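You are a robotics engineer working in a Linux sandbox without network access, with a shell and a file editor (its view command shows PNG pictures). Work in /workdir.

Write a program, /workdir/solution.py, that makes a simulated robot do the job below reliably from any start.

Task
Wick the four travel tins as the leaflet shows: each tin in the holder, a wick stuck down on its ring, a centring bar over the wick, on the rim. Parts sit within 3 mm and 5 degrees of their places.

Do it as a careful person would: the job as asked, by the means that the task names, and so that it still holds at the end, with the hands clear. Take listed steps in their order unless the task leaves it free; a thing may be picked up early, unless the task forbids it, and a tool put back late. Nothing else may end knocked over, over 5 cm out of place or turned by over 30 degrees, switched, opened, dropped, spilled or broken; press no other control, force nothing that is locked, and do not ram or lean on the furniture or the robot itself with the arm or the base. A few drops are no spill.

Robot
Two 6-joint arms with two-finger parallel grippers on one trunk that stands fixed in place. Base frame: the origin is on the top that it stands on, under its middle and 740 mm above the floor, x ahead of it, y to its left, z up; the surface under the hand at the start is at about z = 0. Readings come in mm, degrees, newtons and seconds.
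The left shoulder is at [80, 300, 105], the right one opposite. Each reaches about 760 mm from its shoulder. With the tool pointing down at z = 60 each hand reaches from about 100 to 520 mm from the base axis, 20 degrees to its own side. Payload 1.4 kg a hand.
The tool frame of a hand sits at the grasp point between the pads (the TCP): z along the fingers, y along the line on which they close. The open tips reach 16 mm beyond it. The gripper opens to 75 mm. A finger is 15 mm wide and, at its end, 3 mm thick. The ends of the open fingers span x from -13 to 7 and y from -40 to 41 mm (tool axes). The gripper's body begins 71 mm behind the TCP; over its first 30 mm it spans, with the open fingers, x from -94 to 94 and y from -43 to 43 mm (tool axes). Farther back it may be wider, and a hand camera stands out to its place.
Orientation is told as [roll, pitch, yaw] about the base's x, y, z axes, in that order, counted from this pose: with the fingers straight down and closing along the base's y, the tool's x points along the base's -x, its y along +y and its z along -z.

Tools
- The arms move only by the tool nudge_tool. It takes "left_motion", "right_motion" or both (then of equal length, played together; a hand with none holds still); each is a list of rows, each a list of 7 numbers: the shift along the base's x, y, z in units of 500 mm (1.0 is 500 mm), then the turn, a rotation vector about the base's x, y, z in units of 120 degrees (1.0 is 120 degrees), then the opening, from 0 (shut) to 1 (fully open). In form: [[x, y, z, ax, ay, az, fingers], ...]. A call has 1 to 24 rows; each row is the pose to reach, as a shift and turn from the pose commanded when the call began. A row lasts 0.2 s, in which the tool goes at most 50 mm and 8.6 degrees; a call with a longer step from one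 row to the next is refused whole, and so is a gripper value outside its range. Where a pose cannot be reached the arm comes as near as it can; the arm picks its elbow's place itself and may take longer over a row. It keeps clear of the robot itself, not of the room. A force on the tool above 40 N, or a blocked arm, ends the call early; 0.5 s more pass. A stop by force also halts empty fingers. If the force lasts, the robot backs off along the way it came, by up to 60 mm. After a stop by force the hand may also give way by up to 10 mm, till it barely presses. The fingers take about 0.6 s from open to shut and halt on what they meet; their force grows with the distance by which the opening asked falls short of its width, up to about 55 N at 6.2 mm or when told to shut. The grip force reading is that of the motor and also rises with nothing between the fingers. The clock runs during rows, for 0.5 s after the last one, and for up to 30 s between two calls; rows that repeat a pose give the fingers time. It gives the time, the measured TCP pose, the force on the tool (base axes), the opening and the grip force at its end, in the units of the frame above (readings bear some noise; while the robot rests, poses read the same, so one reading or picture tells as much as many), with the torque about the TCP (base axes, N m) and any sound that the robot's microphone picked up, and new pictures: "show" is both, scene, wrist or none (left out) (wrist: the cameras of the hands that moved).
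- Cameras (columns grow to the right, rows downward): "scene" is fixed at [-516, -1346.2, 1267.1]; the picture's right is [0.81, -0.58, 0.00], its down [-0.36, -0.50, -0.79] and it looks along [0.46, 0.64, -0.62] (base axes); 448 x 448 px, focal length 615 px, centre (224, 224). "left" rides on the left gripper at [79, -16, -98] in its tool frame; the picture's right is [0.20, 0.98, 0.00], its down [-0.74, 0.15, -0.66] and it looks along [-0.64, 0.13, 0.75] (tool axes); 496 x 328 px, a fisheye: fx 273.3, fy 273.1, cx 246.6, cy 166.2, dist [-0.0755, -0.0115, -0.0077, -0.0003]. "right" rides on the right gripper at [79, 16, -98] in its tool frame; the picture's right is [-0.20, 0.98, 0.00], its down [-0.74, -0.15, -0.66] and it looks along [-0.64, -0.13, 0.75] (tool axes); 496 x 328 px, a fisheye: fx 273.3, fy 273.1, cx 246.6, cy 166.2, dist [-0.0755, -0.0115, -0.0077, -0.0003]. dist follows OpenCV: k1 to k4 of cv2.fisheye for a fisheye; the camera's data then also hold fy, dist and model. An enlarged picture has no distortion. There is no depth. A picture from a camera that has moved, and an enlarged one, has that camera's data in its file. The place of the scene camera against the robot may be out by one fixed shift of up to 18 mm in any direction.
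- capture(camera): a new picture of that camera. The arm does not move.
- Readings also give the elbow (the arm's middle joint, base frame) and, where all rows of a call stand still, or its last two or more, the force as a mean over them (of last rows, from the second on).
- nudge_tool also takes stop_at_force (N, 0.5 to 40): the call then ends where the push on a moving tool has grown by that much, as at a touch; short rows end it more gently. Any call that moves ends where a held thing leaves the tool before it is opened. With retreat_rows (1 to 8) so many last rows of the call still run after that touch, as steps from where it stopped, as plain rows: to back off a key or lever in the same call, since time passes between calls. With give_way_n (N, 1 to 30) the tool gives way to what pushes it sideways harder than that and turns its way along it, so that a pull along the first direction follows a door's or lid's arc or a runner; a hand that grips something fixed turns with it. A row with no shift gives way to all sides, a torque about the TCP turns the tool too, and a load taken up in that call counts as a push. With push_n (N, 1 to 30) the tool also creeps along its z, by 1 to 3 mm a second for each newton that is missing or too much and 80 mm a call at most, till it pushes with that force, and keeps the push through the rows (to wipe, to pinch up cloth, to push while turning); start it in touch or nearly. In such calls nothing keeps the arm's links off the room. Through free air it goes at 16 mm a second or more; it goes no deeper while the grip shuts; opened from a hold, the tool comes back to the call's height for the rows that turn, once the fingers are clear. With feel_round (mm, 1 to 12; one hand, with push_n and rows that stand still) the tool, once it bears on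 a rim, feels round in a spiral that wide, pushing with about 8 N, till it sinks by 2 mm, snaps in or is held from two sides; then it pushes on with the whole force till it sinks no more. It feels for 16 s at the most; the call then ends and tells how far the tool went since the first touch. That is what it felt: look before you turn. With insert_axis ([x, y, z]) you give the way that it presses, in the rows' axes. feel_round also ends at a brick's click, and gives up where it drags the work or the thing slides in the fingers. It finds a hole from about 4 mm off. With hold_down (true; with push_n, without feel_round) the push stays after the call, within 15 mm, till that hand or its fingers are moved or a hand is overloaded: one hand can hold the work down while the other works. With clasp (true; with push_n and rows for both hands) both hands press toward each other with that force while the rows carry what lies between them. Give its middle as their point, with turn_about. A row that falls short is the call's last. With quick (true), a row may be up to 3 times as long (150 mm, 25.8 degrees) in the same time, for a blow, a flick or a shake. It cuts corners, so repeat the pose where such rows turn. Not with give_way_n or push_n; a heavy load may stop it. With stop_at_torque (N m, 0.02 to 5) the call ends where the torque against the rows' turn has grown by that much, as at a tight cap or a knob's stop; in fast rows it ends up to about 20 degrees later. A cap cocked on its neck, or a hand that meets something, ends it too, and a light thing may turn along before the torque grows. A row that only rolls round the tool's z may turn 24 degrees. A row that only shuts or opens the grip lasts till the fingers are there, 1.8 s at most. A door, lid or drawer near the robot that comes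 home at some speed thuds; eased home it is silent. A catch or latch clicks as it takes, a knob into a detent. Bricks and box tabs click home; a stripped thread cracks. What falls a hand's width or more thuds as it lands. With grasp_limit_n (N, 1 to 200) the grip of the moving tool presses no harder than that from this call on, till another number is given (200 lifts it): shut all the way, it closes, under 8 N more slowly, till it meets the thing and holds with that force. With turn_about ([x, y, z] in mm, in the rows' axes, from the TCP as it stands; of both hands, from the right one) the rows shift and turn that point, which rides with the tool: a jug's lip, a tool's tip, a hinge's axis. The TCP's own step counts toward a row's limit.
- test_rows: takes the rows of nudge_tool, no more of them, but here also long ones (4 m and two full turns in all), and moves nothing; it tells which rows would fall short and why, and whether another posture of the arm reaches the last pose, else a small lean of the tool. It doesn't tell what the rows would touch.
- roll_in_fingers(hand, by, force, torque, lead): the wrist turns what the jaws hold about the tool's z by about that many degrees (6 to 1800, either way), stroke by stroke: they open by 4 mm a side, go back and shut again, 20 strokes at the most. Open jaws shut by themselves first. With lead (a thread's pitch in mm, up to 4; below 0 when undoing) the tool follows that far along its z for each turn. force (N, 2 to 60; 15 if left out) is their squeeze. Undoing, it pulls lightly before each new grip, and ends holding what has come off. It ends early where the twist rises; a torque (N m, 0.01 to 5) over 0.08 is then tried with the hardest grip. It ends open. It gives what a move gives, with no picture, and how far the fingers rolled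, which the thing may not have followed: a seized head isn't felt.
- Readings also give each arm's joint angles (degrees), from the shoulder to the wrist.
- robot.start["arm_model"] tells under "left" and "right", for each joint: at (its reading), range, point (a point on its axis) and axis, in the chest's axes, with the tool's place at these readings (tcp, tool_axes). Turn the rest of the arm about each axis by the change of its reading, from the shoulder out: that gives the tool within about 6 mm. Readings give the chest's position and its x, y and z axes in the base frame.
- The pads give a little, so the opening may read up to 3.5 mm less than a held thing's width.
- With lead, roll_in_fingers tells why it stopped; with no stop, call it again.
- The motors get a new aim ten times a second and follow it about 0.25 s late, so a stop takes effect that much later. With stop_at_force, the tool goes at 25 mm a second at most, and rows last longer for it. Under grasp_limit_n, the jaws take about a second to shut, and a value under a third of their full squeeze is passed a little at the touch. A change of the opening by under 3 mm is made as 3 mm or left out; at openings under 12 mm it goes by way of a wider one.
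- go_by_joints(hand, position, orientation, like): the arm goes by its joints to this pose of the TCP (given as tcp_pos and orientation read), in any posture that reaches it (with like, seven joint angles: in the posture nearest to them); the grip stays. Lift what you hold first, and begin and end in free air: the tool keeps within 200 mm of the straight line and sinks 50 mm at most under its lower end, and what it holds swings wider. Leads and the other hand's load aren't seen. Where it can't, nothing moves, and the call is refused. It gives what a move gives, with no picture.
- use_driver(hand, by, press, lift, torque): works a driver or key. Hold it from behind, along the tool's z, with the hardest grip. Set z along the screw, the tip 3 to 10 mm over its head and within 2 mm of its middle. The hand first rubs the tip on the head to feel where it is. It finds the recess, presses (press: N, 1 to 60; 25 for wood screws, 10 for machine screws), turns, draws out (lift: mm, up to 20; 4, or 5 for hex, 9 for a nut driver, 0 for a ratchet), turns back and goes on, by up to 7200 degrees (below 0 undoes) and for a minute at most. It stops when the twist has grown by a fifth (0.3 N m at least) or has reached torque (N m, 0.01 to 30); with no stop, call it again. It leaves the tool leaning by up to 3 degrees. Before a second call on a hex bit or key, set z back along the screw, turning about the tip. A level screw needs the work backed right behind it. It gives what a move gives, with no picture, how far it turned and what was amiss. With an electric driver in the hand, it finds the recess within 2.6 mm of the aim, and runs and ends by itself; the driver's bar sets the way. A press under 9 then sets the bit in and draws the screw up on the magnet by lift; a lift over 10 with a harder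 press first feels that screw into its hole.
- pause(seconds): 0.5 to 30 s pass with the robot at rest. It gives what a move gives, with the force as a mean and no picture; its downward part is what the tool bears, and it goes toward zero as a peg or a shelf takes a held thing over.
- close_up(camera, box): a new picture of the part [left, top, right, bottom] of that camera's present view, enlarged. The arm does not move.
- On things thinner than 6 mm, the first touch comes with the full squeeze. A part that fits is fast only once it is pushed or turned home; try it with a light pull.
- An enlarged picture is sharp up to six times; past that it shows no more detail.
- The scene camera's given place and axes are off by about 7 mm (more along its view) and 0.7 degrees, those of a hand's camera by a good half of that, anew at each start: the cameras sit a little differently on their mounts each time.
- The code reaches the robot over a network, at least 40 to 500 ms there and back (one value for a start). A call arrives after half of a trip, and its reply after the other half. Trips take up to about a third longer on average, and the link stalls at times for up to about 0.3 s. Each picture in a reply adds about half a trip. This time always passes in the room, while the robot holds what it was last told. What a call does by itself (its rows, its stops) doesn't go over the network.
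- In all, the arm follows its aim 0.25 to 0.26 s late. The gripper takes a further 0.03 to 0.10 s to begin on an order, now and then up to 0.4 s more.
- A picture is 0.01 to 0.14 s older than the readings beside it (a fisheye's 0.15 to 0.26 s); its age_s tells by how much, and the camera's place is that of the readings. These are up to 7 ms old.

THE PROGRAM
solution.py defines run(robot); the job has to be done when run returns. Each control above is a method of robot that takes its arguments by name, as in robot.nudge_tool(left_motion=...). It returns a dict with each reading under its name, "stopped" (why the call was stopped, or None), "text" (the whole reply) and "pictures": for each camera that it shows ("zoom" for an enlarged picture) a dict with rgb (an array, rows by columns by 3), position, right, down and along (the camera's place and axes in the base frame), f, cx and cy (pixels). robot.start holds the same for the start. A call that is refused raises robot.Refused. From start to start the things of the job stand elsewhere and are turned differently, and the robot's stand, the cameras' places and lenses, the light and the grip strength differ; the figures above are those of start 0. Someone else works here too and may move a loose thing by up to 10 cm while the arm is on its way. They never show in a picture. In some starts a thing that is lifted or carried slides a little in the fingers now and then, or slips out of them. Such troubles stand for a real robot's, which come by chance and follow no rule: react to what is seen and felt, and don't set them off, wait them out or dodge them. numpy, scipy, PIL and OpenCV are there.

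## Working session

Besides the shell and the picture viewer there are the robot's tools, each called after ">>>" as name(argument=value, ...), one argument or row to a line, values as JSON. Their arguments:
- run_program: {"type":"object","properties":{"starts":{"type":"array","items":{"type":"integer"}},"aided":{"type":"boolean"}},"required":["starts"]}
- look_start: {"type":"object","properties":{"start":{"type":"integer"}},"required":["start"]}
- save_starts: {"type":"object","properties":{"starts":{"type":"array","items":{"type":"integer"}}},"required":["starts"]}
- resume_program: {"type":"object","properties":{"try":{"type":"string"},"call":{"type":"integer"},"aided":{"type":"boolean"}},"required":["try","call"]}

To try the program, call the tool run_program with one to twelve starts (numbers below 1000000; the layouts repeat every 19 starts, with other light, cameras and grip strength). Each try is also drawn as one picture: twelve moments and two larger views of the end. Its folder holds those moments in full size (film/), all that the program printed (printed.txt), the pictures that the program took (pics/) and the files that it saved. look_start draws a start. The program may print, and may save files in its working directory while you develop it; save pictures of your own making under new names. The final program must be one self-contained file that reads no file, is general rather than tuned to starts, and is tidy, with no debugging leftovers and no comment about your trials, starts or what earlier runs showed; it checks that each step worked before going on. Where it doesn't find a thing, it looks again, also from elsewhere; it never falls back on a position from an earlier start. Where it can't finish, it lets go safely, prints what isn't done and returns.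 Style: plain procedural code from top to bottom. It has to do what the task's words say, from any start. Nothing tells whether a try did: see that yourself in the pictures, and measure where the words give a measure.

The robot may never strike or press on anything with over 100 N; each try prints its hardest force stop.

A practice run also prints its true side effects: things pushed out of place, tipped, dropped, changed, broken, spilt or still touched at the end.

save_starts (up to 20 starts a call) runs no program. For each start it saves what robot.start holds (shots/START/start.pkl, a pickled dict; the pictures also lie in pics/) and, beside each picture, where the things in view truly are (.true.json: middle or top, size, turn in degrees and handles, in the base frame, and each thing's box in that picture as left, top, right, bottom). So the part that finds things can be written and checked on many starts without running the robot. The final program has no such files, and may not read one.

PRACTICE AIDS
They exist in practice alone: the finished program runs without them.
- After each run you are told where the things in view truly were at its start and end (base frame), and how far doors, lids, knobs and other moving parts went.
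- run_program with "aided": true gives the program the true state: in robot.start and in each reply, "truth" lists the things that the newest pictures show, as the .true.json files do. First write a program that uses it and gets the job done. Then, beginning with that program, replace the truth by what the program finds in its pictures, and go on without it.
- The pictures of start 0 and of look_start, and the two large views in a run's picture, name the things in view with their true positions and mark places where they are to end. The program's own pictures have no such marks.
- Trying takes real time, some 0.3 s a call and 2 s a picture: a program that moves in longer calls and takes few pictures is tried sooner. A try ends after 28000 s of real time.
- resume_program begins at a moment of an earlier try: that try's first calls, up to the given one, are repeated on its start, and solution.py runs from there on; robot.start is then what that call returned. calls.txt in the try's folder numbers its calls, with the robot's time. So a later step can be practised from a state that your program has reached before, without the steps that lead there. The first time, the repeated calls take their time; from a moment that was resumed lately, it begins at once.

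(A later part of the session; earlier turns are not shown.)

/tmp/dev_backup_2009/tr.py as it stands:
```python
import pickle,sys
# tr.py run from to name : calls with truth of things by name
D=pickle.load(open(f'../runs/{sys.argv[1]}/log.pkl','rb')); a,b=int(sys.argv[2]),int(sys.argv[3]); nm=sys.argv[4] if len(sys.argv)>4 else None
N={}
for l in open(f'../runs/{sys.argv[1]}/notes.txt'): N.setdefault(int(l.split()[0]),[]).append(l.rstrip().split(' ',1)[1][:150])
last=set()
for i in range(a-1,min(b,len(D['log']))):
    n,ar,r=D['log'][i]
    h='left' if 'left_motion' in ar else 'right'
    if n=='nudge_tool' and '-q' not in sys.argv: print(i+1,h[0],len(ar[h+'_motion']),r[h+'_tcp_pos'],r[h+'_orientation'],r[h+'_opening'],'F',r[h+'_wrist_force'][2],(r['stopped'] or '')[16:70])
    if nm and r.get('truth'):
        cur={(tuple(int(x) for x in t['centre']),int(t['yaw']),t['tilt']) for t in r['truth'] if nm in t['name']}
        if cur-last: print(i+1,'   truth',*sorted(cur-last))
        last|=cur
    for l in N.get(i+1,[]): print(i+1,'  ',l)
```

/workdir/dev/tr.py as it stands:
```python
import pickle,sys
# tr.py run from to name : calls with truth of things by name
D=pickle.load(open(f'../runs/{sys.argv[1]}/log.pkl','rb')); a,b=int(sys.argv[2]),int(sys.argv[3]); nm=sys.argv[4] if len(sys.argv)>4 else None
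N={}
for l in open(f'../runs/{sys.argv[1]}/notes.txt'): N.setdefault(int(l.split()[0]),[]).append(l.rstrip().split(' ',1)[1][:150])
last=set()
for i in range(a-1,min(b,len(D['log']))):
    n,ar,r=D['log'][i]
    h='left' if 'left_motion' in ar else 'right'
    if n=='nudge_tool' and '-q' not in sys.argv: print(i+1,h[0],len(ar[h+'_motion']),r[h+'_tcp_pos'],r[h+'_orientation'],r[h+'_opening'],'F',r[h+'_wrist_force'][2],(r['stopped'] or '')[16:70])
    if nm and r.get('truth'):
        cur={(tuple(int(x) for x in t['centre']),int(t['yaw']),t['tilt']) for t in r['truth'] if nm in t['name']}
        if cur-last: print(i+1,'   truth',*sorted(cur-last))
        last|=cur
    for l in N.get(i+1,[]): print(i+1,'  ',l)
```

```bash
cd /workdir/dev; python3 tr.py 055_start186 360 372 'centring' | cut -c1-170 | grep -v share;  python3 tr.py 055_start195 394 406 'centring' | cut -c1-170| grep -v share
```

```text
360 r 2 [314.3, -32.6, 80.5] [2.7, -19.0, 60.0] 16.2 F 0.6 
360    truth ((319, -129, 48), 0, 0) ((320, -220, 48), -180, 0) ((320, -38, 62), 2, 1) ((322, -309, 48), 0, 0)
361    v96 t482 held 0.76 [ 0.1 -0.1 -0.2  0.1  0.2  0. ]
361    v96 t482 tin 0.87 [-0.4  2.1  0.4 -0.1  0.3  0. ]
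361    v96 t482 aim 13 [ 0.7 -0.3 -1.   0.1  0.  -0.2]
362 r 1 [315.0, -32.1, 77.2] [2.8, -19.0, 59.9] 16.2 F -0.5 
362    truth ((320, -37, 59), 2, 1)
363 r 1 [315.6, -33.8, 75.1] [3.0, -18.9, 59.7] 16.2 F -1.1 
363    truth ((319, -38, 57), 2, 1)
364 r 1 [315.5, -32.9, 72.8] [3.0, -19.2, 59.7] 16.2 F 0.1 
364    truth ((320, -37, 54), 2, 1)
365 r 1 [314.6, -32.3, 71.4] [3.0, -19.2, 59.7] 16.2 F 0.5 
365    truth ((320, -38, 53), 2, 0)
365    v96 t486 crept [-0.5  0.8  4.9  0.2  0.1 -0. ]
366 r 1 [314.8, -32.7, 66.3] [2.7, -19.0, 59.9] 16.2 F 2.1  (right hand): the force on the tool changed by as muc
366    truth ((320, -38, 48), 2, 1)
366    v96 t487 lower True [-0.2  0.2 -0.1 -0.1 -0.   0.1] [0.5, -0.3, 2.1]
367 r 2 [316.5, -32.4, 66.7] [2.4, -19.3, 59.9] 36.3 F 1.8 
367    truth ((315, -34, 49), 1, 2)
368 r 2 [307.7, -46.6, 114.5] [2.6, -18.8, 59.7] 36.3 F -0.6 
368    truth ((316, -35, 48), 2, 0)
369    v97 t490 tin 0.85 [ 0.3  1.2  0.1 -0.   0.3  0. ]
369    v97 t490 sits 1.00 [-3.1  4.4 -0.2] 1.12 1.14 bar
369    v97 t490 PLAN bar right [312.1 -34.3] 180 6 [314.7 -40.1] 3
369    v97 t490 travel 0.11
370 r 9 [272.7, -65.1, 112.8] [3.5, -5.4, -0.7] 36.3 F -0.8 
371 r 2 [307.2, -29.2, 111.8] [3.6, -5.4, -1.0] 36.3 F -0.3 
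372    v98 t494 size_up 0.95 [-0.8 -0.2 -0.7 -0.3 -0.7  0.8]
394 r 2 [325.7, -58.3, 72.7] [2.3, -16.9, 37.4] 16.7 F 0.1 
394    truth ((319, -43, 62), 3, 2) ((320, -311, 48), 180, 0) ((320, -221, 48), 180, 0) ((321, -130, 48), 180, 0)
395    v103 t553 held 0.64 [ 0.   0.1  0.1 -0.4 -0.1 -0.2]
395    v103 t553 tin 0.80 [ 1.   0.5  0.6  0.2  0.1 -0. ]
395    v103 t553 aim 13 [ 0.8  2.  -0.1 -0.3 -0.1 -0.3]
396 r 1 [326.8, -55.3, 72.6] [1.7, -16.6, 37.6] 16.7 F -0.8 
396    truth ((321, -41, 62), 3, 1)
397 r 1 [326.7, -55.6, 70.7] [1.9, -16.8, 37.1] 16.7 F 0.2 
397    truth ((320, -41, 60), 2, 1)
398 r 1 [325.5, -56.0, 69.0] [1.8, -16.7, 37.2] 16.7 F -0.2 
398    truth ((319, -42, 59), 2, 1)
399 r 1 [326.8, -56.5, 67.6] [1.9, -16.7, 37.0] 16.7 F -0.3 
399    truth ((320, -41, 57), 2, 1)
400 r 1 [326.8, -56.8, 63.4] [1.9, -17.1, 37.3] 16.7 F 0.0 
400    truth ((320, -41, 54), 3, 1)
400    v103 t558 crept [ 0.4 -0.6  3.8  0.2 -0.2  0. ]
401 r 1 [326.4, -56.6, 58.4] [1.7, -16.7, 37.7] 16.7 F 5.2 
401    truth ((320, -42, 49), 3, 1)
401    v103 t559 lower False [-0.  -0.5 -1.4 -0.2 -0.   0.4] [-0.3, -0.7, 5.2]
402 r 2 [325.9, -54.6, 58.3] [1.9, -17.0, 37.6] 35.7 F 3.4 
402    truth ((324, -45, 49), 3, 6)
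403 r 2 [312.8, -67.8, 102.6] [1.9, -16.7, 37.8] 35.7 F -0.5 
403    truth ((324, -45, 48), 3, 0)
404    v104 t562 tin 0.83 [0.8 1.1 0.9 0.3 0.2 0. ]
404    v104 t562 sits 1.00 [ 3.3 -4.7 -0.1] 1.21 2.60 bar
404    v104 t562 PLAN bar right [308.7 -53.8] 180 6 [304.7 -50.1] 3
404    v104 t562 travel 0.23
405 r 2 [312.7, -69.1, 143.4] [1.9, -16.6, 37.8] 35.7 F -0.4 
406 r 6 [338.1, -49.1, 150.5] [-0.3, -5.3, 1.9] 35.7 F 0.4 
```

>>> run_program(
  starts=[200,201,202,203,204,205,206,207,208,209,210,211],
  aided=true,
)

```text
start 200: the program ran to its end; ended at 678 s after 491 calls; force stops 0; side effects: none; picture: runs/056_start200/film.png
truly, at the start (base frame, mm): travel tin middle [143.0, 488.0, 19.0], turned -33.0 degrees; tabbed wick middle [371.0, 129.0, 51.0], turned 93.0 degrees; centring bar middle [111.0, 111.0, 11.0], turned -103.0 degrees; travel tin middle [3.0, 136.0, 19.0], turned -116.0 degrees; tabbed wick middle [374.0, 81.0, 51.0], turned 93.0 degrees; centring bar middle [344.0, -223.0, 11.0], turned -55.0 degrees; travel tin middle [345.0, 293.0, 19.0], turned -56.0 degrees; tabbed wick middle [376.0, 33.0, 51.0], turned 93.0 degrees; centring bar middle [295.0, 165.0, 11.0], turned 98.0 degrees; travel tin middle [288.0, 498.0, 19.0], turned 168.0 degrees; tabbed wick middle [379.0, -15.0, 51.0], turned 93.0 degrees; centring bar middle [356.0, -131.0, 11.0], turned -39.0 degrees; lid carton middle [530.0, -355.0, 40.0], turned -97.0 degrees; leaflet middle [519.0, 125.0, 133.0], turned -90.0 degrees; wick plate middle [370.0, 57.0, 3.0], turned -87.0 degrees; wick spool middle [530.0, 625.0, 40.0], turned 90.0 degrees
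truly, at the end (base frame, mm): travel tin middle [220.0, 260.0, 25.0], turned -93.0 degrees; tabbed wick middle [220.0, 170.0, 55.0], turned 108.0 degrees; centring bar middle [221.0, 169.0, 48.0], turned 0.0 degrees; travel tin middle [220.0, 81.0, 25.0], turned 169.0 degrees; tabbed wick middle [220.0, -10.0, 55.0], turned 95.0 degrees; centring bar middle [218.0, 80.0, 48.0], turned 0.0 degrees; travel tin middle [220.0, -10.0, 25.0], turned -116.0 degrees; tabbed wick middle [219.0, 81.0, 55.0], turned 111.0 degrees; centring bar middle [221.0, 260.0, 48.0], turned 0.0 degrees; travel tin middle [220.0, 169.0, 25.0], turned 79.0 degrees; tabbed wick middle [221.0, 260.0, 55.0], turned -145.0 degrees; centring bar middle [220.0, -11.0, 48.0], turned 0.0 degrees; wick spool middle [530.0, 625.0, 40.0], turned 90.0 degrees; lid carton middle [530.0, -355.0, 40.0], turned -97.0 degrees
truly, parts that move: kettle lid turns from 0 (shut) to 82 (open) degrees: -0 at the start, -0 to -0 on the way, -0 at the end
284 Trying again: the bar slipped out of the fingers.
491 All four tins are wicked.
clock 678.3 calls 491 views 133 cpu 97

start 201: the program ran to its end; ended at 756 s after 527 calls; force stops 0; side effects: none; picture: runs/056_start201/film.png
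truly, at the start (base frame, mm): travel tin middle [136.0, 73.0, 19.0], turned -114.0 degrees; tabbed wick middle [470.0, -57.0, 51.0], turned 79.0 degrees; centring bar middle [339.0, -458.0, 11.0], turned 171.0 degrees; travel tin middle [557.0, 113.0, 19.0], turned -158.0 degrees; tabbed wick middle [461.0, -104.0, 51.0], turned 79.0 degrees; centring bar middle [222.0, -436.0, 11.0], turned -151.0 degrees; travel tin middle [360.0, 175.0, 19.0], turned -170.0 degrees; tabbed wick middle [451.0, -151.0, 51.0], turned 79.0 degrees; centring bar middle [434.0, -312.0, 11.0], turned 33.0 degrees; travel tin middle [240.0, 57.0, 19.0], turned 56.0 degrees; tabbed wick middle [442.0, -198.0, 51.0], turned 79.0 degrees; centring bar middle [364.0, -579.0, 11.0], turned 78.0 degrees; wick plate middle [451.0, -127.0, 3.0], turned -101.0 degrees; leaflet middle [619.0, -175.0, 133.0], turned -90.0 degrees; wick spool middle [630.0, 325.0, 40.0], turned 90.0 degrees; lid carton middle [630.0, -655.0, 40.0], turned -97.0 degrees
truly, at the end (base frame, mm): travel tin middle [319.0, -220.0, 25.0], turned 173.0 degrees; tabbed wick middle [319.0, -129.0, 55.0], turned 52.0 degrees; centring bar middle [320.0, -40.0, 48.0], turned 180.0 degrees; travel tin middle [319.0, -130.0, 25.0], turned -172.0 degrees; tabbed wick middle [320.0, -219.0, 55.0], turned 49.0 degrees; centring bar middle [319.0, -220.0, 48.0], turned 0.0 degrees; travel tin middle [320.0, -39.0, 25.0], turned -175.0 degrees; tabbed wick middle [320.0, -39.0, 55.0], turned 74.0 degrees; centring bar middle [318.0, -130.0, 48.0], turned 0.0 degrees; travel tin middle [320.0, -310.0, 25.0], turned -42.0 degrees; tabbed wick middle [319.0, -311.0, 55.0], turned 38.0 degrees; centring bar middle [319.0,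 -309.0, 48.0], turned -180.0 degrees
73 Trying again: the tin slipped out of the fingers.
185 Trying again: the tin slipped out of the fingers.
379 Trying again: the bar is not where it was.
527 All four tins are wicked.
clock 755.6 calls 527 views 152 cpu 123

start 202: the program ran to its end; ended at 667 s after 447 calls; force stops 0; side effects: none; picture: runs/056_start202/film.png
truly, at the start (base frame, mm): travel tin middle [165.0, -90.0, 19.0], turned 109.0 degrees; tabbed wick middle [447.0, -181.0, 51.0], turned 81.0 degrees; centring bar middle [244.0, -482.0, 11.0], turned -27.0 degrees; travel tin middle [277.0, 123.0, 19.0], turned -67.0 degrees; tabbed wick middle [440.0, -229.0, 51.0], turned 81.0 degrees; centring bar middle [331.0, -552.0, 11.0], turned -102.0 degrees; travel tin middle [427.0, 67.0, 19.0], turned -178.0 degrees; tabbed wick middle [432.0, -276.0, 51.0], turned 81.0 degrees; centring bar middle [213.0, -211.0, 11.0], turned 164.0 degrees; travel tin middle [288.0, 242.0, 19.0], turned 150.0 degrees; tabbed wick middle [425.0, -323.0, 51.0], turned 81.0 degrees; centring bar middle [557.0, -468.0, 11.0], turned 148.0 degrees; wick spool middle [630.0, 325.0, 40.0], turned 90.0 degrees; wick plate middle [431.0, -251.0, 3.0], turned -99.0 degrees; lid carton middle [630.0, -655.0, 40.0], turned -97.0 degrees; leaflet middle [618.0, -194.0, 133.0], turned -90.0 degrees
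truly, at the end (base frame, mm): travel tin middle [319.0, -310.0, 25.0], turned 49.0 degrees; tabbed wick middle [319.0, -311.0, 55.0], turned 78.0 degrees; centring bar middle [319.0, -220.0, 48.0], turned 0.0 degrees; travel tin middle [320.0, -220.0, 25.0], turned -97.0 degrees; tabbed wick middle [320.0, -39.0, 55.0], turned 81.0 degrees; centring bar middle [320.0, -130.0, 48.0], turned 0.0 degrees; travel tin middle [319.0, -130.0, 25.0], turned 168.0 degrees; tabbed wick middle [320.0, -220.0, 55.0], turned 52.0 degrees; centring bar middle [319.0, -310.0, 48.0], turned 180.0 degrees; travel tin middle [320.0, -39.0, 25.0], turned 104.0 degrees; tabbed wick middle [319.0, -130.0, 55.0], turned 154.0 degrees; centring bar middle [320.0, -40.0, 48.0], turned -180.0 degrees; wick plate middle [431.0, -252.0, 3.0], turned -99.0 degrees
447 All four tins are wicked.
clock 666.5 calls 447 views 123 cpu 73

start 203: the program ran to its end; ended at 607 s after 437 calls; force stops 0; side effects: none; picture: runs/056_start203/film.png
truly, at the start (base frame, mm): travel tin middle [180.0, -175.0, 19.0], turned -79.0 degrees; tabbed wick middle [465.0, -254.0, 51.0], turned 87.0 degrees; centring bar middle [467.0, -485.0, 11.0], turned 86.0 degrees; travel tin middle [202.0, -76.0, 19.0], turned -31.0 degrees; tabbed wick middle [462.0, -302.0, 51.0], turned 87.0 degrees; centring bar middle [311.0, -577.0, 11.0], turned -144.0 degrees; travel tin middle [224.0, 132.0, 19.0], turned 78.0 degrees; tabbed wick middle [460.0, -350.0, 51.0], turned 87.0 degrees; centring bar middle [113.0, -445.0, 11.0], turned 52.0 degrees; travel tin middle [434.0, 95.0, 19.0], turned 131.0 degrees; tabbed wick middle [457.0, -398.0, 51.0], turned 87.0 degrees; centring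 bar middle [240.0, -691.0, 11.0], turned 55.0 degrees; wick plate middle [456.0, -326.0, 3.0], turned -93.0 degrees; leaflet middle [616.0, -291.0, 133.0], turned -89.0 degrees; wick spool middle [630.0, 225.0, 40.0], turned 90.0 degrees; mould tube middle [340.0, 710.0, 45.0], turned 90.0 degrees
truly, at the end (base frame, mm): travel tin middle [319.0, -230.0, 25.0], turned -49.0 degrees; tabbed wick middle [319.0, -411.0, 55.0], turned 61.0 degrees; centring bar middle [320.0, -410.0, 48.0], turned -180.0 degrees; travel tin middle [320.0, -320.0, 25.0], turned -107.0 degrees; tabbed wick middle [320.0, -142.0, 55.0], turned -179.0 degrees; centring bar middle [320.0, -320.0, 48.0], turned 179.0 degrees; travel tin middle [320.0, -410.0, 25.0], turned -12.0 degrees; tabbed wick middle [320.0, -230.0, 55.0], turned 166.0 degrees; centring bar middle [319.0, -230.0, 48.0], turned -180.0 degrees; travel tin middle [321.0, -140.0, 25.0], turned 101.0 degrees; tabbed wick middle [320.0, -319.0, 55.0], turned 134.0 degrees; centring bar middle [320.0, -141.0, 48.0], turned 180.0 degrees; wick plate middle [456.0, -326.0, 3.0], turned -93.0 degrees
437 All four tins are wicked.
clock 606.7 calls 437 views 126 cpu 71

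start 204: the program ran to its end; ended at 577 s after 458 calls; force stops 0; side effects: none; picture: runs/056_start204/film.png
truly, at the start (base frame, mm): travel tin middle [525.0, 177.0, 19.0], turned -66.0 degrees; tabbed wick middle [455.0, -91.0, 51.0], turned 78.0 degrees; centring bar middle [206.0, -150.0, 11.0], turned -14.0 degrees; travel tin middle [347.0, 184.0, 19.0], turned 27.0 degrees; tabbed wick middle [445.0, -138.0, 51.0], turned 78.0 degrees; centring bar middle [493.0, -484.0, 11.0], turned -83.0 degrees; travel tin middle [134.0, -54.0, 19.0], turned -39.0 degrees; tabbed wick middle [434.0, -185.0, 51.0], turned 78.0 degrees; centring bar middle [234.0, -417.0, 11.0], turned 95.0 degrees; travel tin middle [446.0, 17.0, 19.0], turned -1.0 degrees; tabbed wick middle [424.0, -231.0, 51.0], turned 78.0 degrees; centring bar middle [300.0, -577.0, 11.0], turned -177.0 degrees; wick plate middle [434.0, -160.0, 3.0], turned -102.0 degrees; leaflet middle [613.0, -192.0, 133.0], turned -90.0 degrees; wick spool middle [630.0, 325.0, 40.0], turned 90.0 degrees; lid carton middle [630.0, -655.0, 40.0], turned -97.0 degrees
truly, at the end (base frame, mm): travel tin middle [320.0, -130.0, 25.0], turned -113.0 degrees; tabbed wick middle [320.0, -221.0, 55.0], turned 93.0 degrees; centring bar middle [320.0, -132.0, 48.0], turned 0.0 degrees; travel tin middle [320.0, -39.0, 25.0], turned -2.0 degrees; tabbed wick middle [321.0, -39.0, 55.0], turned 73.0 degrees; centring bar middle [321.0, -40.0, 48.0], turned 0.0 degrees; travel tin middle [320.0, -311.0, 25.0], turned -114.0 degrees; tabbed wick middle [320.0, -310.0, 55.0], turned 33.0 degrees; centring bar middle [319.0, -220.0, 48.0], turned -180.0 degrees; travel tin middle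 [319.0, -221.0, 25.0], turned -1.0 degrees; tabbed wick middle [320.0, -131.0, 55.0], turned 55.0 degrees; centring bar middle [319.0, -311.0, 48.0], turned 179.0 degrees
458 All four tins are wicked.
clock 576.5 calls 458 views 128 cpu 78

start 205: the program ran to its end; ended at 783 s after 581 calls; force stops 0; side effects: none; picture: runs/056_start205/film.png
truly, at the start (base frame, mm): travel tin middle [179.0, 20.0, 19.0], turned -140.0 degrees; tabbed wick middle [467.0, -52.0, 51.0], turned 91.0 degrees; centring bar middle [404.0, -396.0, 11.0], turned 30.0 degrees; travel tin middle [289.0, 97.0, 19.0], turned -139.0 degrees; tabbed wick middle [468.0, -100.0, 51.0], turned 91.0 degrees; centring bar middle [173.0, -269.0, 11.0], turned -158.0 degrees; travel tin middle [311.0, 247.0, 19.0], turned -83.0 degrees; tabbed wick middle [469.0, -148.0, 51.0], turned 91.0 degrees; centring bar middle [515.0, -536.0, 11.0], turned -87.0 degrees; travel tin middle [450.0, 47.0, 19.0], turned -124.0 degrees; tabbed wick middle [470.0, -196.0, 51.0], turned 91.0 degrees; centring bar middle [361.0, -476.0, 11.0], turned -143.0 degrees; wick plate middle [464.0, -124.0, 3.0], turned -89.0 degrees; leaflet middle [615.0, -183.0, 133.0], turned -91.0 degrees; wick spool middle [630.0, 325.0, 40.0], turned 90.0 degrees; lid carton middle [630.0, -655.0, 40.0], turned -97.0 degrees
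truly, at the end (base frame, mm): travel tin middle [320.0, -220.0, 25.0], turned 158.0 degrees; tabbed wick middle [320.0, -40.0, 55.0], turned 71.0 degrees; centring bar middle [319.0, -130.0, 48.0], turned 0.0 degrees; travel tin middle [319.0, -310.0, 25.0], turned 117.0 degrees; tabbed wick middle [320.0, -131.0, 55.0], turned 58.0 degrees; centring bar middle [319.0, -311.0, 48.0], turned 180.0 degrees; travel tin middle [320.0, -39.0, 25.0], turned -115.0 degrees; tabbed wick middle [319.0, -310.0, 55.0], turned 27.0 degrees; centring bar middle [320.0, -41.0, 48.0], turned 0.0 degrees; travel tin middle [321.0, -130.0, 25.0], turned -172.0 degrees; tabbed wick middle [321.0, -220.0, 55.0], turned 34.0 degrees; centring bar middle [320.0, -220.0, 48.0], turned -180.0 degrees
120 Trying again: the tin is not where it was.
581 All four tins are wicked.
clock 782.9 calls 581 views 159 cpu 107

start 206: the program ran to its end; ended at 733 s after 458 calls; force stops 0; side effects: none; picture: runs/056_start206/film.png
truly, at the start (base frame, mm): travel tin middle [203.0, -185.0, 19.0], turned -21.0 degrees; tabbed wick middle [423.0, -24.0, 51.0], turned 90.0 degrees; centring bar middle [431.0, -298.0, 11.0], turned -98.0 degrees; travel tin middle [349.0, 119.0, 19.0], turned 144.0 degrees; tabbed wick middle [423.0, -72.0, 51.0], turned 90.0 degrees; centring bar middle [377.0, -505.0, 11.0], turned -102.0 degrees; travel tin middle [240.0, 214.0, 19.0], turned -101.0 degrees; tabbed wick middle [424.0, -120.0, 51.0], turned 90.0 degrees; centring bar middle [277.0, -669.0, 11.0], turned 87.0 degrees; travel tin middle [326.0, 264.0, 19.0], turned 83.0 degrees; tabbed wick middle [424.0, -168.0, 51.0], turned 90.0 degrees; centring bar middle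 [500.0, -537.0, 11.0], turned 91.0 degrees; wick plate middle [419.0, -96.0, 3.0], turned -90.0 degrees; wick spool middle [630.0, 325.0, 40.0], turned 90.0 degrees; leaflet middle [601.0, -60.0, 133.0], turned -90.0 degrees; lid carton middle [630.0, -655.0, 40.0], turned -97.0 degrees
truly, at the end (base frame, mm): travel tin middle [321.0, -310.0, 25.0], turned -47.0 degrees; tabbed wick middle [320.0, -310.0, 55.0], turned 30.0 degrees; centring bar middle [320.0, -40.0, 48.0], turned 180.0 degrees; travel tin middle [320.0, -221.0, 25.0], turned 127.0 degrees; tabbed wick middle [320.0, -130.0, 55.0], turned 35.0 degrees; centring bar middle [319.0, -129.0, 48.0], turned 0.0 degrees; travel tin middle [320.0, -40.0, 25.0], turned -143.0 degrees; tabbed wick middle [321.0, -40.0, 55.0], turned 81.0 degrees; centring bar middle [320.0, -220.0, 48.0], turned 180.0 degrees; travel tin middle [320.0, -129.0, 25.0], turned 27.0 degrees; tabbed wick middle [321.0, -220.0, 55.0], turned 37.0 degrees; centring bar middle [320.0, -310.0, 48.0], turned -180.0 degrees
458 All four tins are wicked.
clock 732.5 calls 458 views 127 cpu 77

start 207: the program ran to its end; ended at 620 s after 433 calls; force stops 0; side effects: none; picture: runs/056_start207/film.png
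truly, at the start (base frame, mm): travel tin middle [293.0, 99.0, 19.0], turned -134.0 degrees; tabbed wick middle [438.0, -40.0, 51.0], turned 94.0 degrees; centring bar middle [377.0, -505.0, 11.0], turned 102.0 degrees; travel tin middle [211.0, 222.0, 19.0], turned 94.0 degrees; tabbed wick middle [441.0, -88.0, 51.0], turned 94.0 degrees; centring bar middle [442.0, -580.0, 11.0], turned 80.0 degrees; travel tin middle [185.0, -76.0, 19.0], turned 68.0 degrees; tabbed wick middle [445.0, -136.0, 51.0], turned 94.0 degrees; centring bar middle [612.0, -412.0, 11.0], turned 135.0 degrees; travel tin middle [409.0, 134.0, 19.0], turned 12.0 degrees; tabbed wick middle [449.0, -184.0, 51.0], turned 94.0 degrees; centring bar middle [383.0, -378.0, 11.0], turned 48.0 degrees; wick plate middle [438.0, -113.0, 3.0], turned -86.0 degrees; wick spool middle [630.0, 325.0, 40.0], turned 90.0 degrees; leaflet middle [602.0, -147.0, 133.0], turned -91.0 degrees; lid carton middle [630.0, -655.0, 40.0], turned -97.0 degrees
truly, at the end (base frame, mm): travel tin middle [320.0, -310.0, 25.0], turned 139.0 degrees; tabbed wick middle [320.0, -130.0, 55.0], turned 68.0 degrees; centring bar middle [319.0, -130.0, 48.0], turned -180.0 degrees; travel tin middle [320.0, -39.0, 25.0], turned 124.0 degrees; tabbed wick middle [320.0, -221.0, 55.0], turned 50.0 degrees; centring bar middle [319.0, -220.0, 48.0], turned -180.0 degrees; travel tin middle [320.0, -220.0, 25.0], turned 23.0 degrees; tabbed wick middle [320.0, -311.0, 55.0], turned 33.0 degrees; centring bar middle [320.0, -39.0, 48.0], turned -179.0 degrees; travel tin middle [319.0, -130.0, 25.0], turned -18.0 degrees; tabbed wick middle [320.0, -40.0, 55.0], turned 65.0 degrees; centring bar middle [319.0, -312.0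, 48.0], turned 1.0 degrees
433 All four tins are wicked.
clock 619.8 calls 433 views 124 cpu 75

start 208: the program ran to its end; ended at 775 s after 601 calls; force stops 0; side effects: none; picture: runs/056_start208/film.png
truly, at the start (base frame, mm): travel tin middle [309.0, 90.0, 19.0], turned -68.0 degrees; tabbed wick middle [465.0, -205.0, 51.0], turned 80.0 degrees; centring bar middle [515.0, -545.0, 11.0], turned 66.0 degrees; travel tin middle [205.0, -92.0, 19.0], turned -24.0 degrees; tabbed wick middle [456.0, -253.0, 51.0], turned 80.0 degrees; centring bar middle [403.0, -567.0, 11.0], turned 139.0 degrees; travel tin middle [130.0, 64.0, 19.0], turned 84.0 degrees; tabbed wick middle [448.0, -300.0, 51.0], turned 80.0 degrees; centring bar middle [204.0, -187.0, 11.0], turned -124.0 degrees; travel tin middle [439.0, 89.0, 19.0], turned 119.0 degrees; tabbed wick middle [439.0, -347.0, 51.0], turned 80.0 degrees; centring bar middle [580.0, -454.0, 11.0], turned 40.0 degrees; wick plate middle [447.0, -275.0, 3.0], turned -100.0 degrees; leaflet middle [615.0, -177.0, 133.0], turned -89.0 degrees; wick spool middle [630.0, 325.0, 40.0], turned 90.0 degrees; lid carton middle [630.0, -655.0, 40.0], turned -97.0 degrees
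truly, at the end (base frame, mm): travel tin middle [320.0, -131.0, 25.0], turned -60.0 degrees; tabbed wick middle [320.0, -132.0, 55.0], turned 63.0 degrees; centring bar middle [319.0, -40.0, 48.0], turned 180.0 degrees; travel tin middle [320.0, -220.0, 25.0], turned -66.0 degrees; tabbed wick middle [320.0, -40.0, 55.0], turned 76.0 degrees; centring bar middle [320.0, -220.0, 48.0], turned 180.0 degrees; travel tin middle [321.0, -310.0, 25.0], turned -36.0 degrees; tabbed wick middle [321.0, -221.0, 55.0], turned 175.0 degrees; centring bar middle [319.0, -131.0, 48.0], turned -179.0 degrees; travel tin middle [319.0, -40.0, 25.0], turned 85.0 degrees; tabbed wick middle [320.0, -310.0, 55.0], turned 156.0 degrees; centring bar middle [320.0, -309.0, 48.0], turned -1.0 degrees; wick plate middle [447.0, -275.0, 3.0], turned -100.0 degrees
601 All four tins are wicked.
clock 774.8 calls 601 views 165 cpu 93

start 209: the program ran to its end; ended at 615 s after 439 calls; force stops 0; side effects: none; picture: runs/056_start209/film.png
truly, at the start (base frame, mm): travel tin middle [214.0, 223.0, 19.0], turned -63.0 degrees; tabbed wick middle [441.0, -93.0, 51.0], turned 92.0 degrees; centring bar middle [459.0, -623.0, 11.0], turned 170.0 degrees; travel tin middle [413.0, 194.0, 19.0], turned -127.0 degrees; tabbed wick middle [442.0, -141.0, 51.0], turned 92.0 degrees; centring bar middle [238.0, -425.0, 11.0], turned 106.0 degrees; travel tin middle [340.0, 74.0, 19.0], turned -80.0 degrees; tabbed wick middle [444.0, -189.0, 51.0], turned 92.0 degrees; centring bar middle [336.0, -545.0, 11.0], turned 11.0 degrees; travel tin middle [149.0, -71.0, 19.0], turned 65.0 degrees; tabbed wick middle [445.0, -237.0, 51.0], turned 92.0 degrees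; centring bar middle [397.0, -415.0, 11.0], turned -85.0 degrees; wick plate middle [438.0, -166.0, 3.0], turned -88.0 degrees; leaflet middle [585.0, -175.0, 133.0], turned -90.0 degrees; wick spool middle [630.0, 325.0, 40.0], turned 90.0 degrees; lid carton middle [630.0, -655.0, 40.0], turned -97.0 degrees
truly, at the end (base frame, mm): travel tin middle [320.0, -39.0, 25.0], turned -108.0 degrees; tabbed wick middle [319.0, -39.0, 55.0], turned 73.0 degrees; centring bar middle [319.0, -311.0, 48.0], turned -180.0 degrees; travel tin middle [320.0, -129.0, 25.0], turned -172.0 degrees; tabbed wick middle [320.0, -221.0, 55.0], turned 42.0 degrees; centring bar middle [321.0, -128.0, 48.0], turned 180.0 degrees; travel tin middle [320.0, -220.0, 25.0], turned -94.0 degrees; tabbed wick middle [318.0, -311.0, 55.0], turned 32.0 degrees; centring bar middle [321.0, -221.0, 48.0], turned 1.0 degrees; travel tin middle [319.0, -310.0, 25.0], turned -10.0 degrees; tabbed wick middle [320.0, -128.0, 55.0], turned 120.0 degrees; centring bar middle [319.0, -40.0, 48.0], turned 0.0 degrees
439 All four tins are wicked.
clock 614.5 calls 439 views 123 cpu 74

start 210: the program ran to its end; ended at 676 s after 474 calls; force stops 0; side effects: none; picture: runs/056_start210/film.png
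truly, at the start (base frame, mm): travel tin middle [203.0, -156.0, 19.0], turned -9.0 degrees; tabbed wick middle [472.0, 15.0, 51.0], turned 82.0 degrees; centring bar middle [419.0, -464.0, 11.0], turned -137.0 degrees; travel tin middle [443.0, 111.0, 19.0], turned -106.0 degrees; tabbed wick middle [465.0, -32.0, 51.0], turned 82.0 degrees; centring bar middle [446.0, -230.0, 11.0], turned -168.0 degrees; travel tin middle [218.0, 61.0, 19.0], turned -129.0 degrees; tabbed wick middle [457.0, -80.0, 51.0], turned 82.0 degrees; centring bar middle [217.0, -370.0, 11.0], turned -27.0 degrees; travel tin middle [402.0, 245.0, 19.0], turned -31.0 degrees; tabbed wick middle [450.0, -127.0, 51.0], turned 82.0 degrees; centring bar middle [360.0, -341.0, 11.0], turned -31.0 degrees; wick plate middle [456.0, -55.0, 3.0], turned -98.0 degrees; wick spool middle [630.0, 425.0, 40.0], turned 90.0 degrees; leaflet middle [619.0, -75.0, 133.0], turned -90.0 degrees; lid carton middle [630.0, -555.0, 40.0], turned -97.0 degrees
truly, at the end (base frame, mm): travel tin middle [320.0, -209.0, 25.0], turned -56.0 degrees; tabbed wick middle [321.0, 60.0, 55.0], turned 47.0 degrees; centring bar middle [320.0, -120.0, 48.0], turned -180.0 degrees; travel tin middle [321.0, 60.0, 25.0], turned -109.0 degrees; tabbed wick middle [321.0, -30.0, 55.0], turned 78.0 degrees; centring bar middle [320.0, 59.0, 48.0], turned 180.0 degrees; travel tin middle [320.0, -119.0, 25.0], turned -131.0 degrees; tabbed wick middle [320.0, -210.0, 55.0], turned 51.0 degrees; centring bar middle [319.0, -209.0, 48.0], turned 0.0 degrees; travel tin middle [320.0, -29.0, 25.0], turned -78.0 degrees; tabbed wick middle [321.0, -120.0, 55.0], turned 66.0 degrees; centring bar middle [321.0, -29.0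, 48.0], turned -1.0 degrees
474 All four tins are wicked.
clock 676.2 calls 474 views 130 cpu 80

start 211: the program ran to its end; ended at 790 s after 497 calls; force stops 0; side effects: none; picture: runs/056_start211/film.png
truly, at the start (base frame, mm): travel tin middle [142.0, -25.0, 19.0], turned 116.0 degrees; tabbed wick middle [461.0, -101.0, 51.0], turned 95.0 degrees; centring bar middle [439.0, -406.0, 11.0], turned 82.0 degrees; travel tin middle [443.0, 40.0, 19.0], turned -58.0 degrees; tabbed wick middle [466.0, -149.0, 51.0], turned 95.0 degrees; centring bar middle [458.0, -318.0, 11.0], turned -16.0 degrees; travel tin middle [362.0, 157.0, 19.0], turned -124.0 degrees; tabbed wick middle [470.0, -197.0, 51.0], turned 95.0 degrees; centring bar middle [415.0, -572.0, 11.0], turned -53.0 degrees; travel tin middle [534.0, 152.0, 19.0], turned 80.0 degrees; tabbed wick middle [474.0, -245.0, 51.0], turned 95.0 degrees; centring bar middle [156.0, -571.0, 11.0], turned 93.0 degrees; wick plate middle [463.0, -174.0, 3.0], turned -85.0 degrees; wick spool middle [630.0, 325.0, 40.0], turned 90.0 degrees; leaflet middle [619.0, -175.0, 133.0], turned -90.0 degrees; lid carton middle [630.0, -655.0, 40.0], turned -97.0 degrees
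truly, at the end (base frame, mm): travel tin middle [320.0, -310.0, 25.0], turned 55.0 degrees; tabbed wick middle [321.0, -129.0, 55.0], turned 63.0 degrees; centring bar middle [320.0, -130.0, 48.0], turned -180.0 degrees; travel tin middle [319.0, -220.0, 25.0], turned -57.0 degrees; tabbed wick middle [320.0, -40.0, 55.0], turned 115.0 degrees; centring bar middle [320.0, -310.0, 48.0], turned -2.0 degrees; travel tin middle [321.0, -40.0, 25.0], turned -155.0 degrees; tabbed wick middle [319.0, -310.0, 55.0], turned 136.0 degrees; centring bar middle [319.0, -219.0, 48.0], turned 0.0 degrees; travel tin middle [321.0, -130.0, 25.0], turned 36.0 degrees; tabbed wick middle [320.0, -219.0, 55.0], turned 50.0 degrees; centring bar middle [321.0, -40.0, 48.0], turned -179.0 degrees
65 Trying again: the tin is not where it was.
228 Trying again: the wick slipped out of the fingers.
497 All four tins are wicked.
clock 789.5 calls 497 views 141 cpu 107
```

```bash
cd /workdir/dev; for s in 208 205; do echo == $s; awk '/PLAN bar/{p=1} p' ../runs/056_start$s/notes.txt | grep -E 'PLAN|sits|SHIFT|stick' | awk '$4=="sits"{k=$NF; a[k]=$0; next} {for(k in a) print "     " a[k]; delete a; print}' | cut -c1-100 | sed -E 's/ v[0-9]+ t[0-9]+//; s/sits 1.00//' | tail -n +9 | grep -v -e '^ .*bar$' ; done
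```

```text
== 208
341 PLAN bar right [ 504. -542.] 240 17 [315. -40.] 3
367 PLAN bar right [312.  -34.9] 180 6 [315. -40.] 3
385 PLAN bar right [ 568. -452.] 330 23 [ 315. -310.] 0
412 PLAN press right [ 314.6 -309.1] 210 11 [ 315. -310.] 0
     420  [ 0.   0.5 -0.1] 1.01 0 wick
425 stick 13.60
     429  [ 0.3  0.8 -0.1] 0.43 0 wick
429 PLAN bar right [ 312.4 -310.5] 0 6 [ 315. -310.] 0
447 PLAN press right [ 313.9 -310.3] 0 11 [ 315. -310.] 0
     457  [ 0.3  0.6 -0.1] 0.08 0 wick
462 stick 12.70
     466  [-0.3  0.8 -0.1] 0.61 0 wick
466 PLAN press right [315.9 -38.8] 90 11 [315. -40.] 3
     473  [-0.6  0.2  0.1] 0.63 0 wick
481 stick 10.50
     485  [ 0.6 -0.9 -0.1] 0.50 0 wick
485 PLAN press right [ 315.6 -129.7] 120 11 [ 315. -130.] 2
     488  [ 1.2 -2.   0.1] 0.83 0 wick
488 SHIFT
     502  [-0.  -3.  -0.3] 0.61 0 wick
502 SHIFT
     522  [-0.6  0.   0.1] 0.52 0 wick
528 stick 12.70
     532  [ 1.1 -1.2  0. ] 1.71 0 wick
532 PLAN bar right [ 314.9 -130.9] 105 6 [ 315. -130.] 2
550 PLAN press left [ 314.5 -132.1] 315 23 [ 315. -130.] 2
     564  [-0.8  0.3  0.2] 1.24 0 wick
572 stick 5.90
573 stick 6.60
574 stick 9.70
     578  [-0.6 -0.1 -0.2] 1.00 0 wick
578 PLAN press right [ 314.6 -220.8] 345 11 [ 315. -220.] 1
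     591  [0.4 0.4 0. ] 0.28 0 wick
595 stick 14.70
== 205
390 PLAN bar right [ 158. -264.] 300 0 [ 305.3 -309.9] 0
415 PLAN press right [ 306.4 -309.7] 345 11 [ 305.3 -309.9] 0
     423  [ 0.3 -0.4 -0.1] 0.54 0 wick
426 stick 11.40
     430  [ 0.3 -0.7 -0.1] 0.65 0 wick
430 PLAN press right [ 306.8 -220.1] 135 11 [ 308.4 -220. ] 1
     438  [-0.7 -1.  -0.2] 0.60 0 wick
441 stick 10.30
     445  [0.5 0.5 0. ] 0.45 0 wick
445 PLAN press right [ 313.  -130.2] 105 11 [ 311.6 -130. ] 2
     448  [ 0.2 -2.4 -0. ] 2.23 0 wick
448 SHIFT
     462  [-0.2 -1.9 -0.2] 0.66 0 wick
462 SHIFT
     479  [-0.1 -2.1 -0.2] 0.70 0 wick
485 stick 10.40
     489  [-0.6 -2.  -0.2] 0.53 0 wick
489 PLAN press left [ 310.3 -130.8] 300 23 [ 311.6 -130. ] 2
     502  [-0.7 -1.2  0.2] 0.54 0 wick
506 stick 6.00
507 stick 7.00
508 stick 10.60
     512  [ 1.4 -1.   0.1] 0.85 0 wick
512 PLAN bar right [ 313.4 -133.2] 0 6 [ 311.6 -130. ] 2
536 PLAN press right [ 313.7 -132.9] 330 6 [ 311.6 -130. ] 2
     546  [-0.1  1.  -0.1] 0.70 0 wick
550 stick 8.90
551 stick 10.90
     555  [-0.2  1.  -0.1] 0.88 0 wick
555 PLAN press left [315.2 -38.6] 285 11 [314.7 -40.1] 3
     566  [ 1.  -1.3 -0.1] 0.62 0 wick
574 stick 10.90
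```

```bash
cd /workdir/dev; python3 tr.py 056_start205 446 480 'tabbed' | cut -c1-150 | grep -v -e share -e ' tin ' -e travel| sed -E 's/\(\(3[12][0-9], -(3|2|40|39|41)[^)]*\), -?[0-9]+, [0-9]+\)//g'
```

```text
446 r 3 [314.5, -136.7, 145.2] [1.4, -14.1, 73.8] 23.9 F -0.8 
446    truth  ((319, -131, 55), 57, 0)  
447    v123 t613 sits 1.00 [-0.5 -0.2 -0. ] 1.24 -0.80 bar
448    v124 t613 sits 1.00 [ 0.2 -2.4 -0. ] 2.23 0 wick
448    v124 t613 SHIFT
449 r 1 [315.8, -130.1, 122.4] [1.2, -14.7, 73.5] 23.9 F 0.5 
450 r 2 [316.5, -126.1, 91.6] [1.3, -14.1, 73.2] 23.9 F 0.8 
451    v125 t616 sits 1.00 [-0.4 -0.5  0. ] 0.86 -0.88 bar
452    v126 t616 sits 1.00 [-0.3 -0.2 -0. ] 0.71 0 wick
453 r 1 [316.3, -126.0, 92.5] [1.0, -13.9, 73.5] 23.9 F -0.2 
454 r 2 [317.0, -126.1, 92.6] [1.0, -13.5, 73.5] 1.6 F 0.0 
454    truth ((321, -131, 55), 57, 1)
455 r 1 [315.4, -125.4, 96.5] [1.3, -13.3, 73.6] 1.6 F 0.0 
455    truth ((320, -132, 59), 57, 1)
456 r 1 [316.2, -125.1, 96.6] [1.2, -12.8, 73.2] 1.6 F -0.6 
456    truth ((320, -131, 60), 56, 1)
457 r 1 [316.0, -124.1, 94.9] [1.0, -12.5, 73.6] 1.6 F -1.1 
457    truth ((320, -130, 58), 57, 1)
457    v126 t623 crept [ 0.2  0.1  2.5 -0.3 -0.1  0.1]
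458 r 1 [315.7, -125.0, 92.5] [1.1, -12.6, 73.5] 1.6 F -0.4  (right hand): the force on the tool changed by as muc
458    truth ((319, -131, 56), 57, 1)
458    v126 t624 lower True [-0.2 -0.6  0.  -0.2 -0.1 -0. ] [-0.5, -0.8, -0.4]
459 r 2 [316.0, -124.9, 91.6] [1.1, -12.6, 73.5] 23.7 F 0.2 
459    truth ((320, -132, 55), 57, 0)
460 r 2 [313.8, -133.3, 143.8] [1.1, -12.5, 73.4] 23.7 F -0.1 
461    v127 t626 sits 1.00 [-0.4 -0.6 -0.1] 1.32 -0.84 bar
462    v128 t626 sits 1.00 [-0.2 -1.9 -0.2] 0.66 0 wick
462    v128 t626 SHIFT
463 r 1 [314.9, -133.8, 123.5] [1.3, -13.8, 73.3] 23.7 F 0.0 
464 r 2 [315.4, -127.2, 93.2] [1.0, -14.3, 73.9] 23.7 F 0.2 
465    v129 t630 sits 1.00 [-0.3 -0.8 -0. ] 0.72 -0.86 bar
466    v130 t630 sits 1.00 [-0.1 -0.2 -0. ] 0.99 0 wick
467 r 2 [315.8, -127.4, 92.3] [1.1, -14.3, 73.6] 1.6 F -0.2 
467    truth ((320, -132, 55), 57, 1)
468 r 1 [315.7, -126.1, 95.6] [1.2, -13.7, 73.7] 1.6 F 0.2 
468    truth ((320, -131, 58), 57, 1)
469 r 1 [316.2, -125.8, 96.8] [1.3, -13.6, 73.7] 1.6 F -0.1 
469    truth ((320, -131, 60), 57, 1)
470 r 1 [314.9, -125.0, 93.9] [1.4, -12.9, 73.8] 1.6 F -0.2 
470    truth ((319, -131, 57), 58, 2)
470    v130 t636 crept [-1.   0.3  1.8 -0.3  0.3  0.2]
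471 r 1 [315.3, -125.9, 92.5] [1.3, -13.1, 73.6] 1.6 F -0.5  (right hand): the force on the tool changed by as muc
471    v130 t637 lower True [-0.5 -0.3  0.4 -0.2  0.1  0. ] [-0.7, -1.2, -0.5]
472 r 2 [315.7, -125.5, 92.5] [1.3, -13.2, 73.6] 23.7 F -0.5 
473 r 2 [313.0, -134.6, 142.2] [1.3, -13.0, 73.4] 23.7 F -0.9 
474    v131 t639 sits 1.00 [-0.4 -0.6  0. ] 1.38 -0.91 bar
475    v132 t639 sits 1.00 [ 0.1 -0.9 -0.2] 1.06 0 wick
476 r 1 [316.0, -132.1, 139.2] [0.9, -13.8, 73.5] 23.7 F 0.7 
477 r 2 [316.8, -126.0, 109.3] [1.1, -14.2, 73.7] 23.7 F 0.4 
478    v133 t643 sits 1.00 [-0.3 -0.8  0. ] 1.23 -0.74 bar
479    v134 t643 sits 1.00 [-0.1 -2.1 -0.2] 0.70 0 wick
480 r 1 [315.8, -125.7, 108.2] [1.4, -14.3, 73.2] 23.7 F 0.9 
```

```bash
cd /workdir; ls; ls dev; cat dev/build_final.sh 2>/dev/null || cat build_final.sh; wc -l dev/p*.py
```

```text
dev
pics
runs
shots
solution.py
start0
Tscene4.npy
an.py
an2.py
an3.py
an4.py
an5.py
an6.py
an7.py
an8.py
audit.py
build.sh
build_audit.sh
build_cyc.sh
build_final.sh
build_hook.sh
c1.py
c10.py
c11.py
c12.py
c13.py
c14.py
c15.py
c16.py
c17.py
c18.py
c19.py
c2.py
c20.py
c21.py
c22.py
c23.py
c24.py
c25.py
c3.py
c4.py
c5.py
c6.py
c7.py
c8.py
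c9.py
cal.pkl
chk159.png
chk_027_start154.png
chk_027_start159.png
comp_10_left.npy
comp_10_right.npy
comp_1_left.npy
comp_1_right.npy
comp_4_left.npy
comp_4_right.npy
cyc.py
dbg.py
e1.py
e2.py
e3.py
ed.py
explib.py
f1.py
f10.py
f11.py
f12.py
f13.py
f2.py
f3.py
f4.py
f5.py
f6.py
f7.py
f8.py
f9.py
far.py
g0.py
g1.py
g2.py
geo.py
hook.py
hook_data.py
hook_knock.py
kin.py
kinpart.py
m.png
m1.py
m2.py
m3.py
m4.py
m5.py
m6.py
m7.py
m8.py
m9.py
mont.py
off.py
old
p1_base.py
p2_edges.py
p3_find.py
p4_measure.py
p4_tumbled.py
p5_plan.py
p6_steps.py
r1.py
r2.py
rec.sh
show.py
su.py
sub.py
tr.py
truth.py
unused.py
v1
v2
v3
v4
v5
v6
v7
v8
v8a
v8b
v8pre
var1.py
var2.py
var3.py
var4.py
var5.py
var6.py
var7.py
var8.py
var9.py
w1.py
w2.py
x0.py
x1.py
x2.py
cd /workdir/dev; cat p[0-9]_*.py | grep -v '^ *note(' > ../solution.py; python3 -c "import ast;ast.parse(open('../solution.py').read())"; python3 -m pyflakes ../solution.py
   422 dev/p1_base.py
   219 dev/p2_edges.py
   116 dev/p3_find.py
   121 dev/p4_measure.py
   215 dev/p4_tumbled.py
   325 dev/p5_plan.py
   637 dev/p6_steps.py
  2055 total
```

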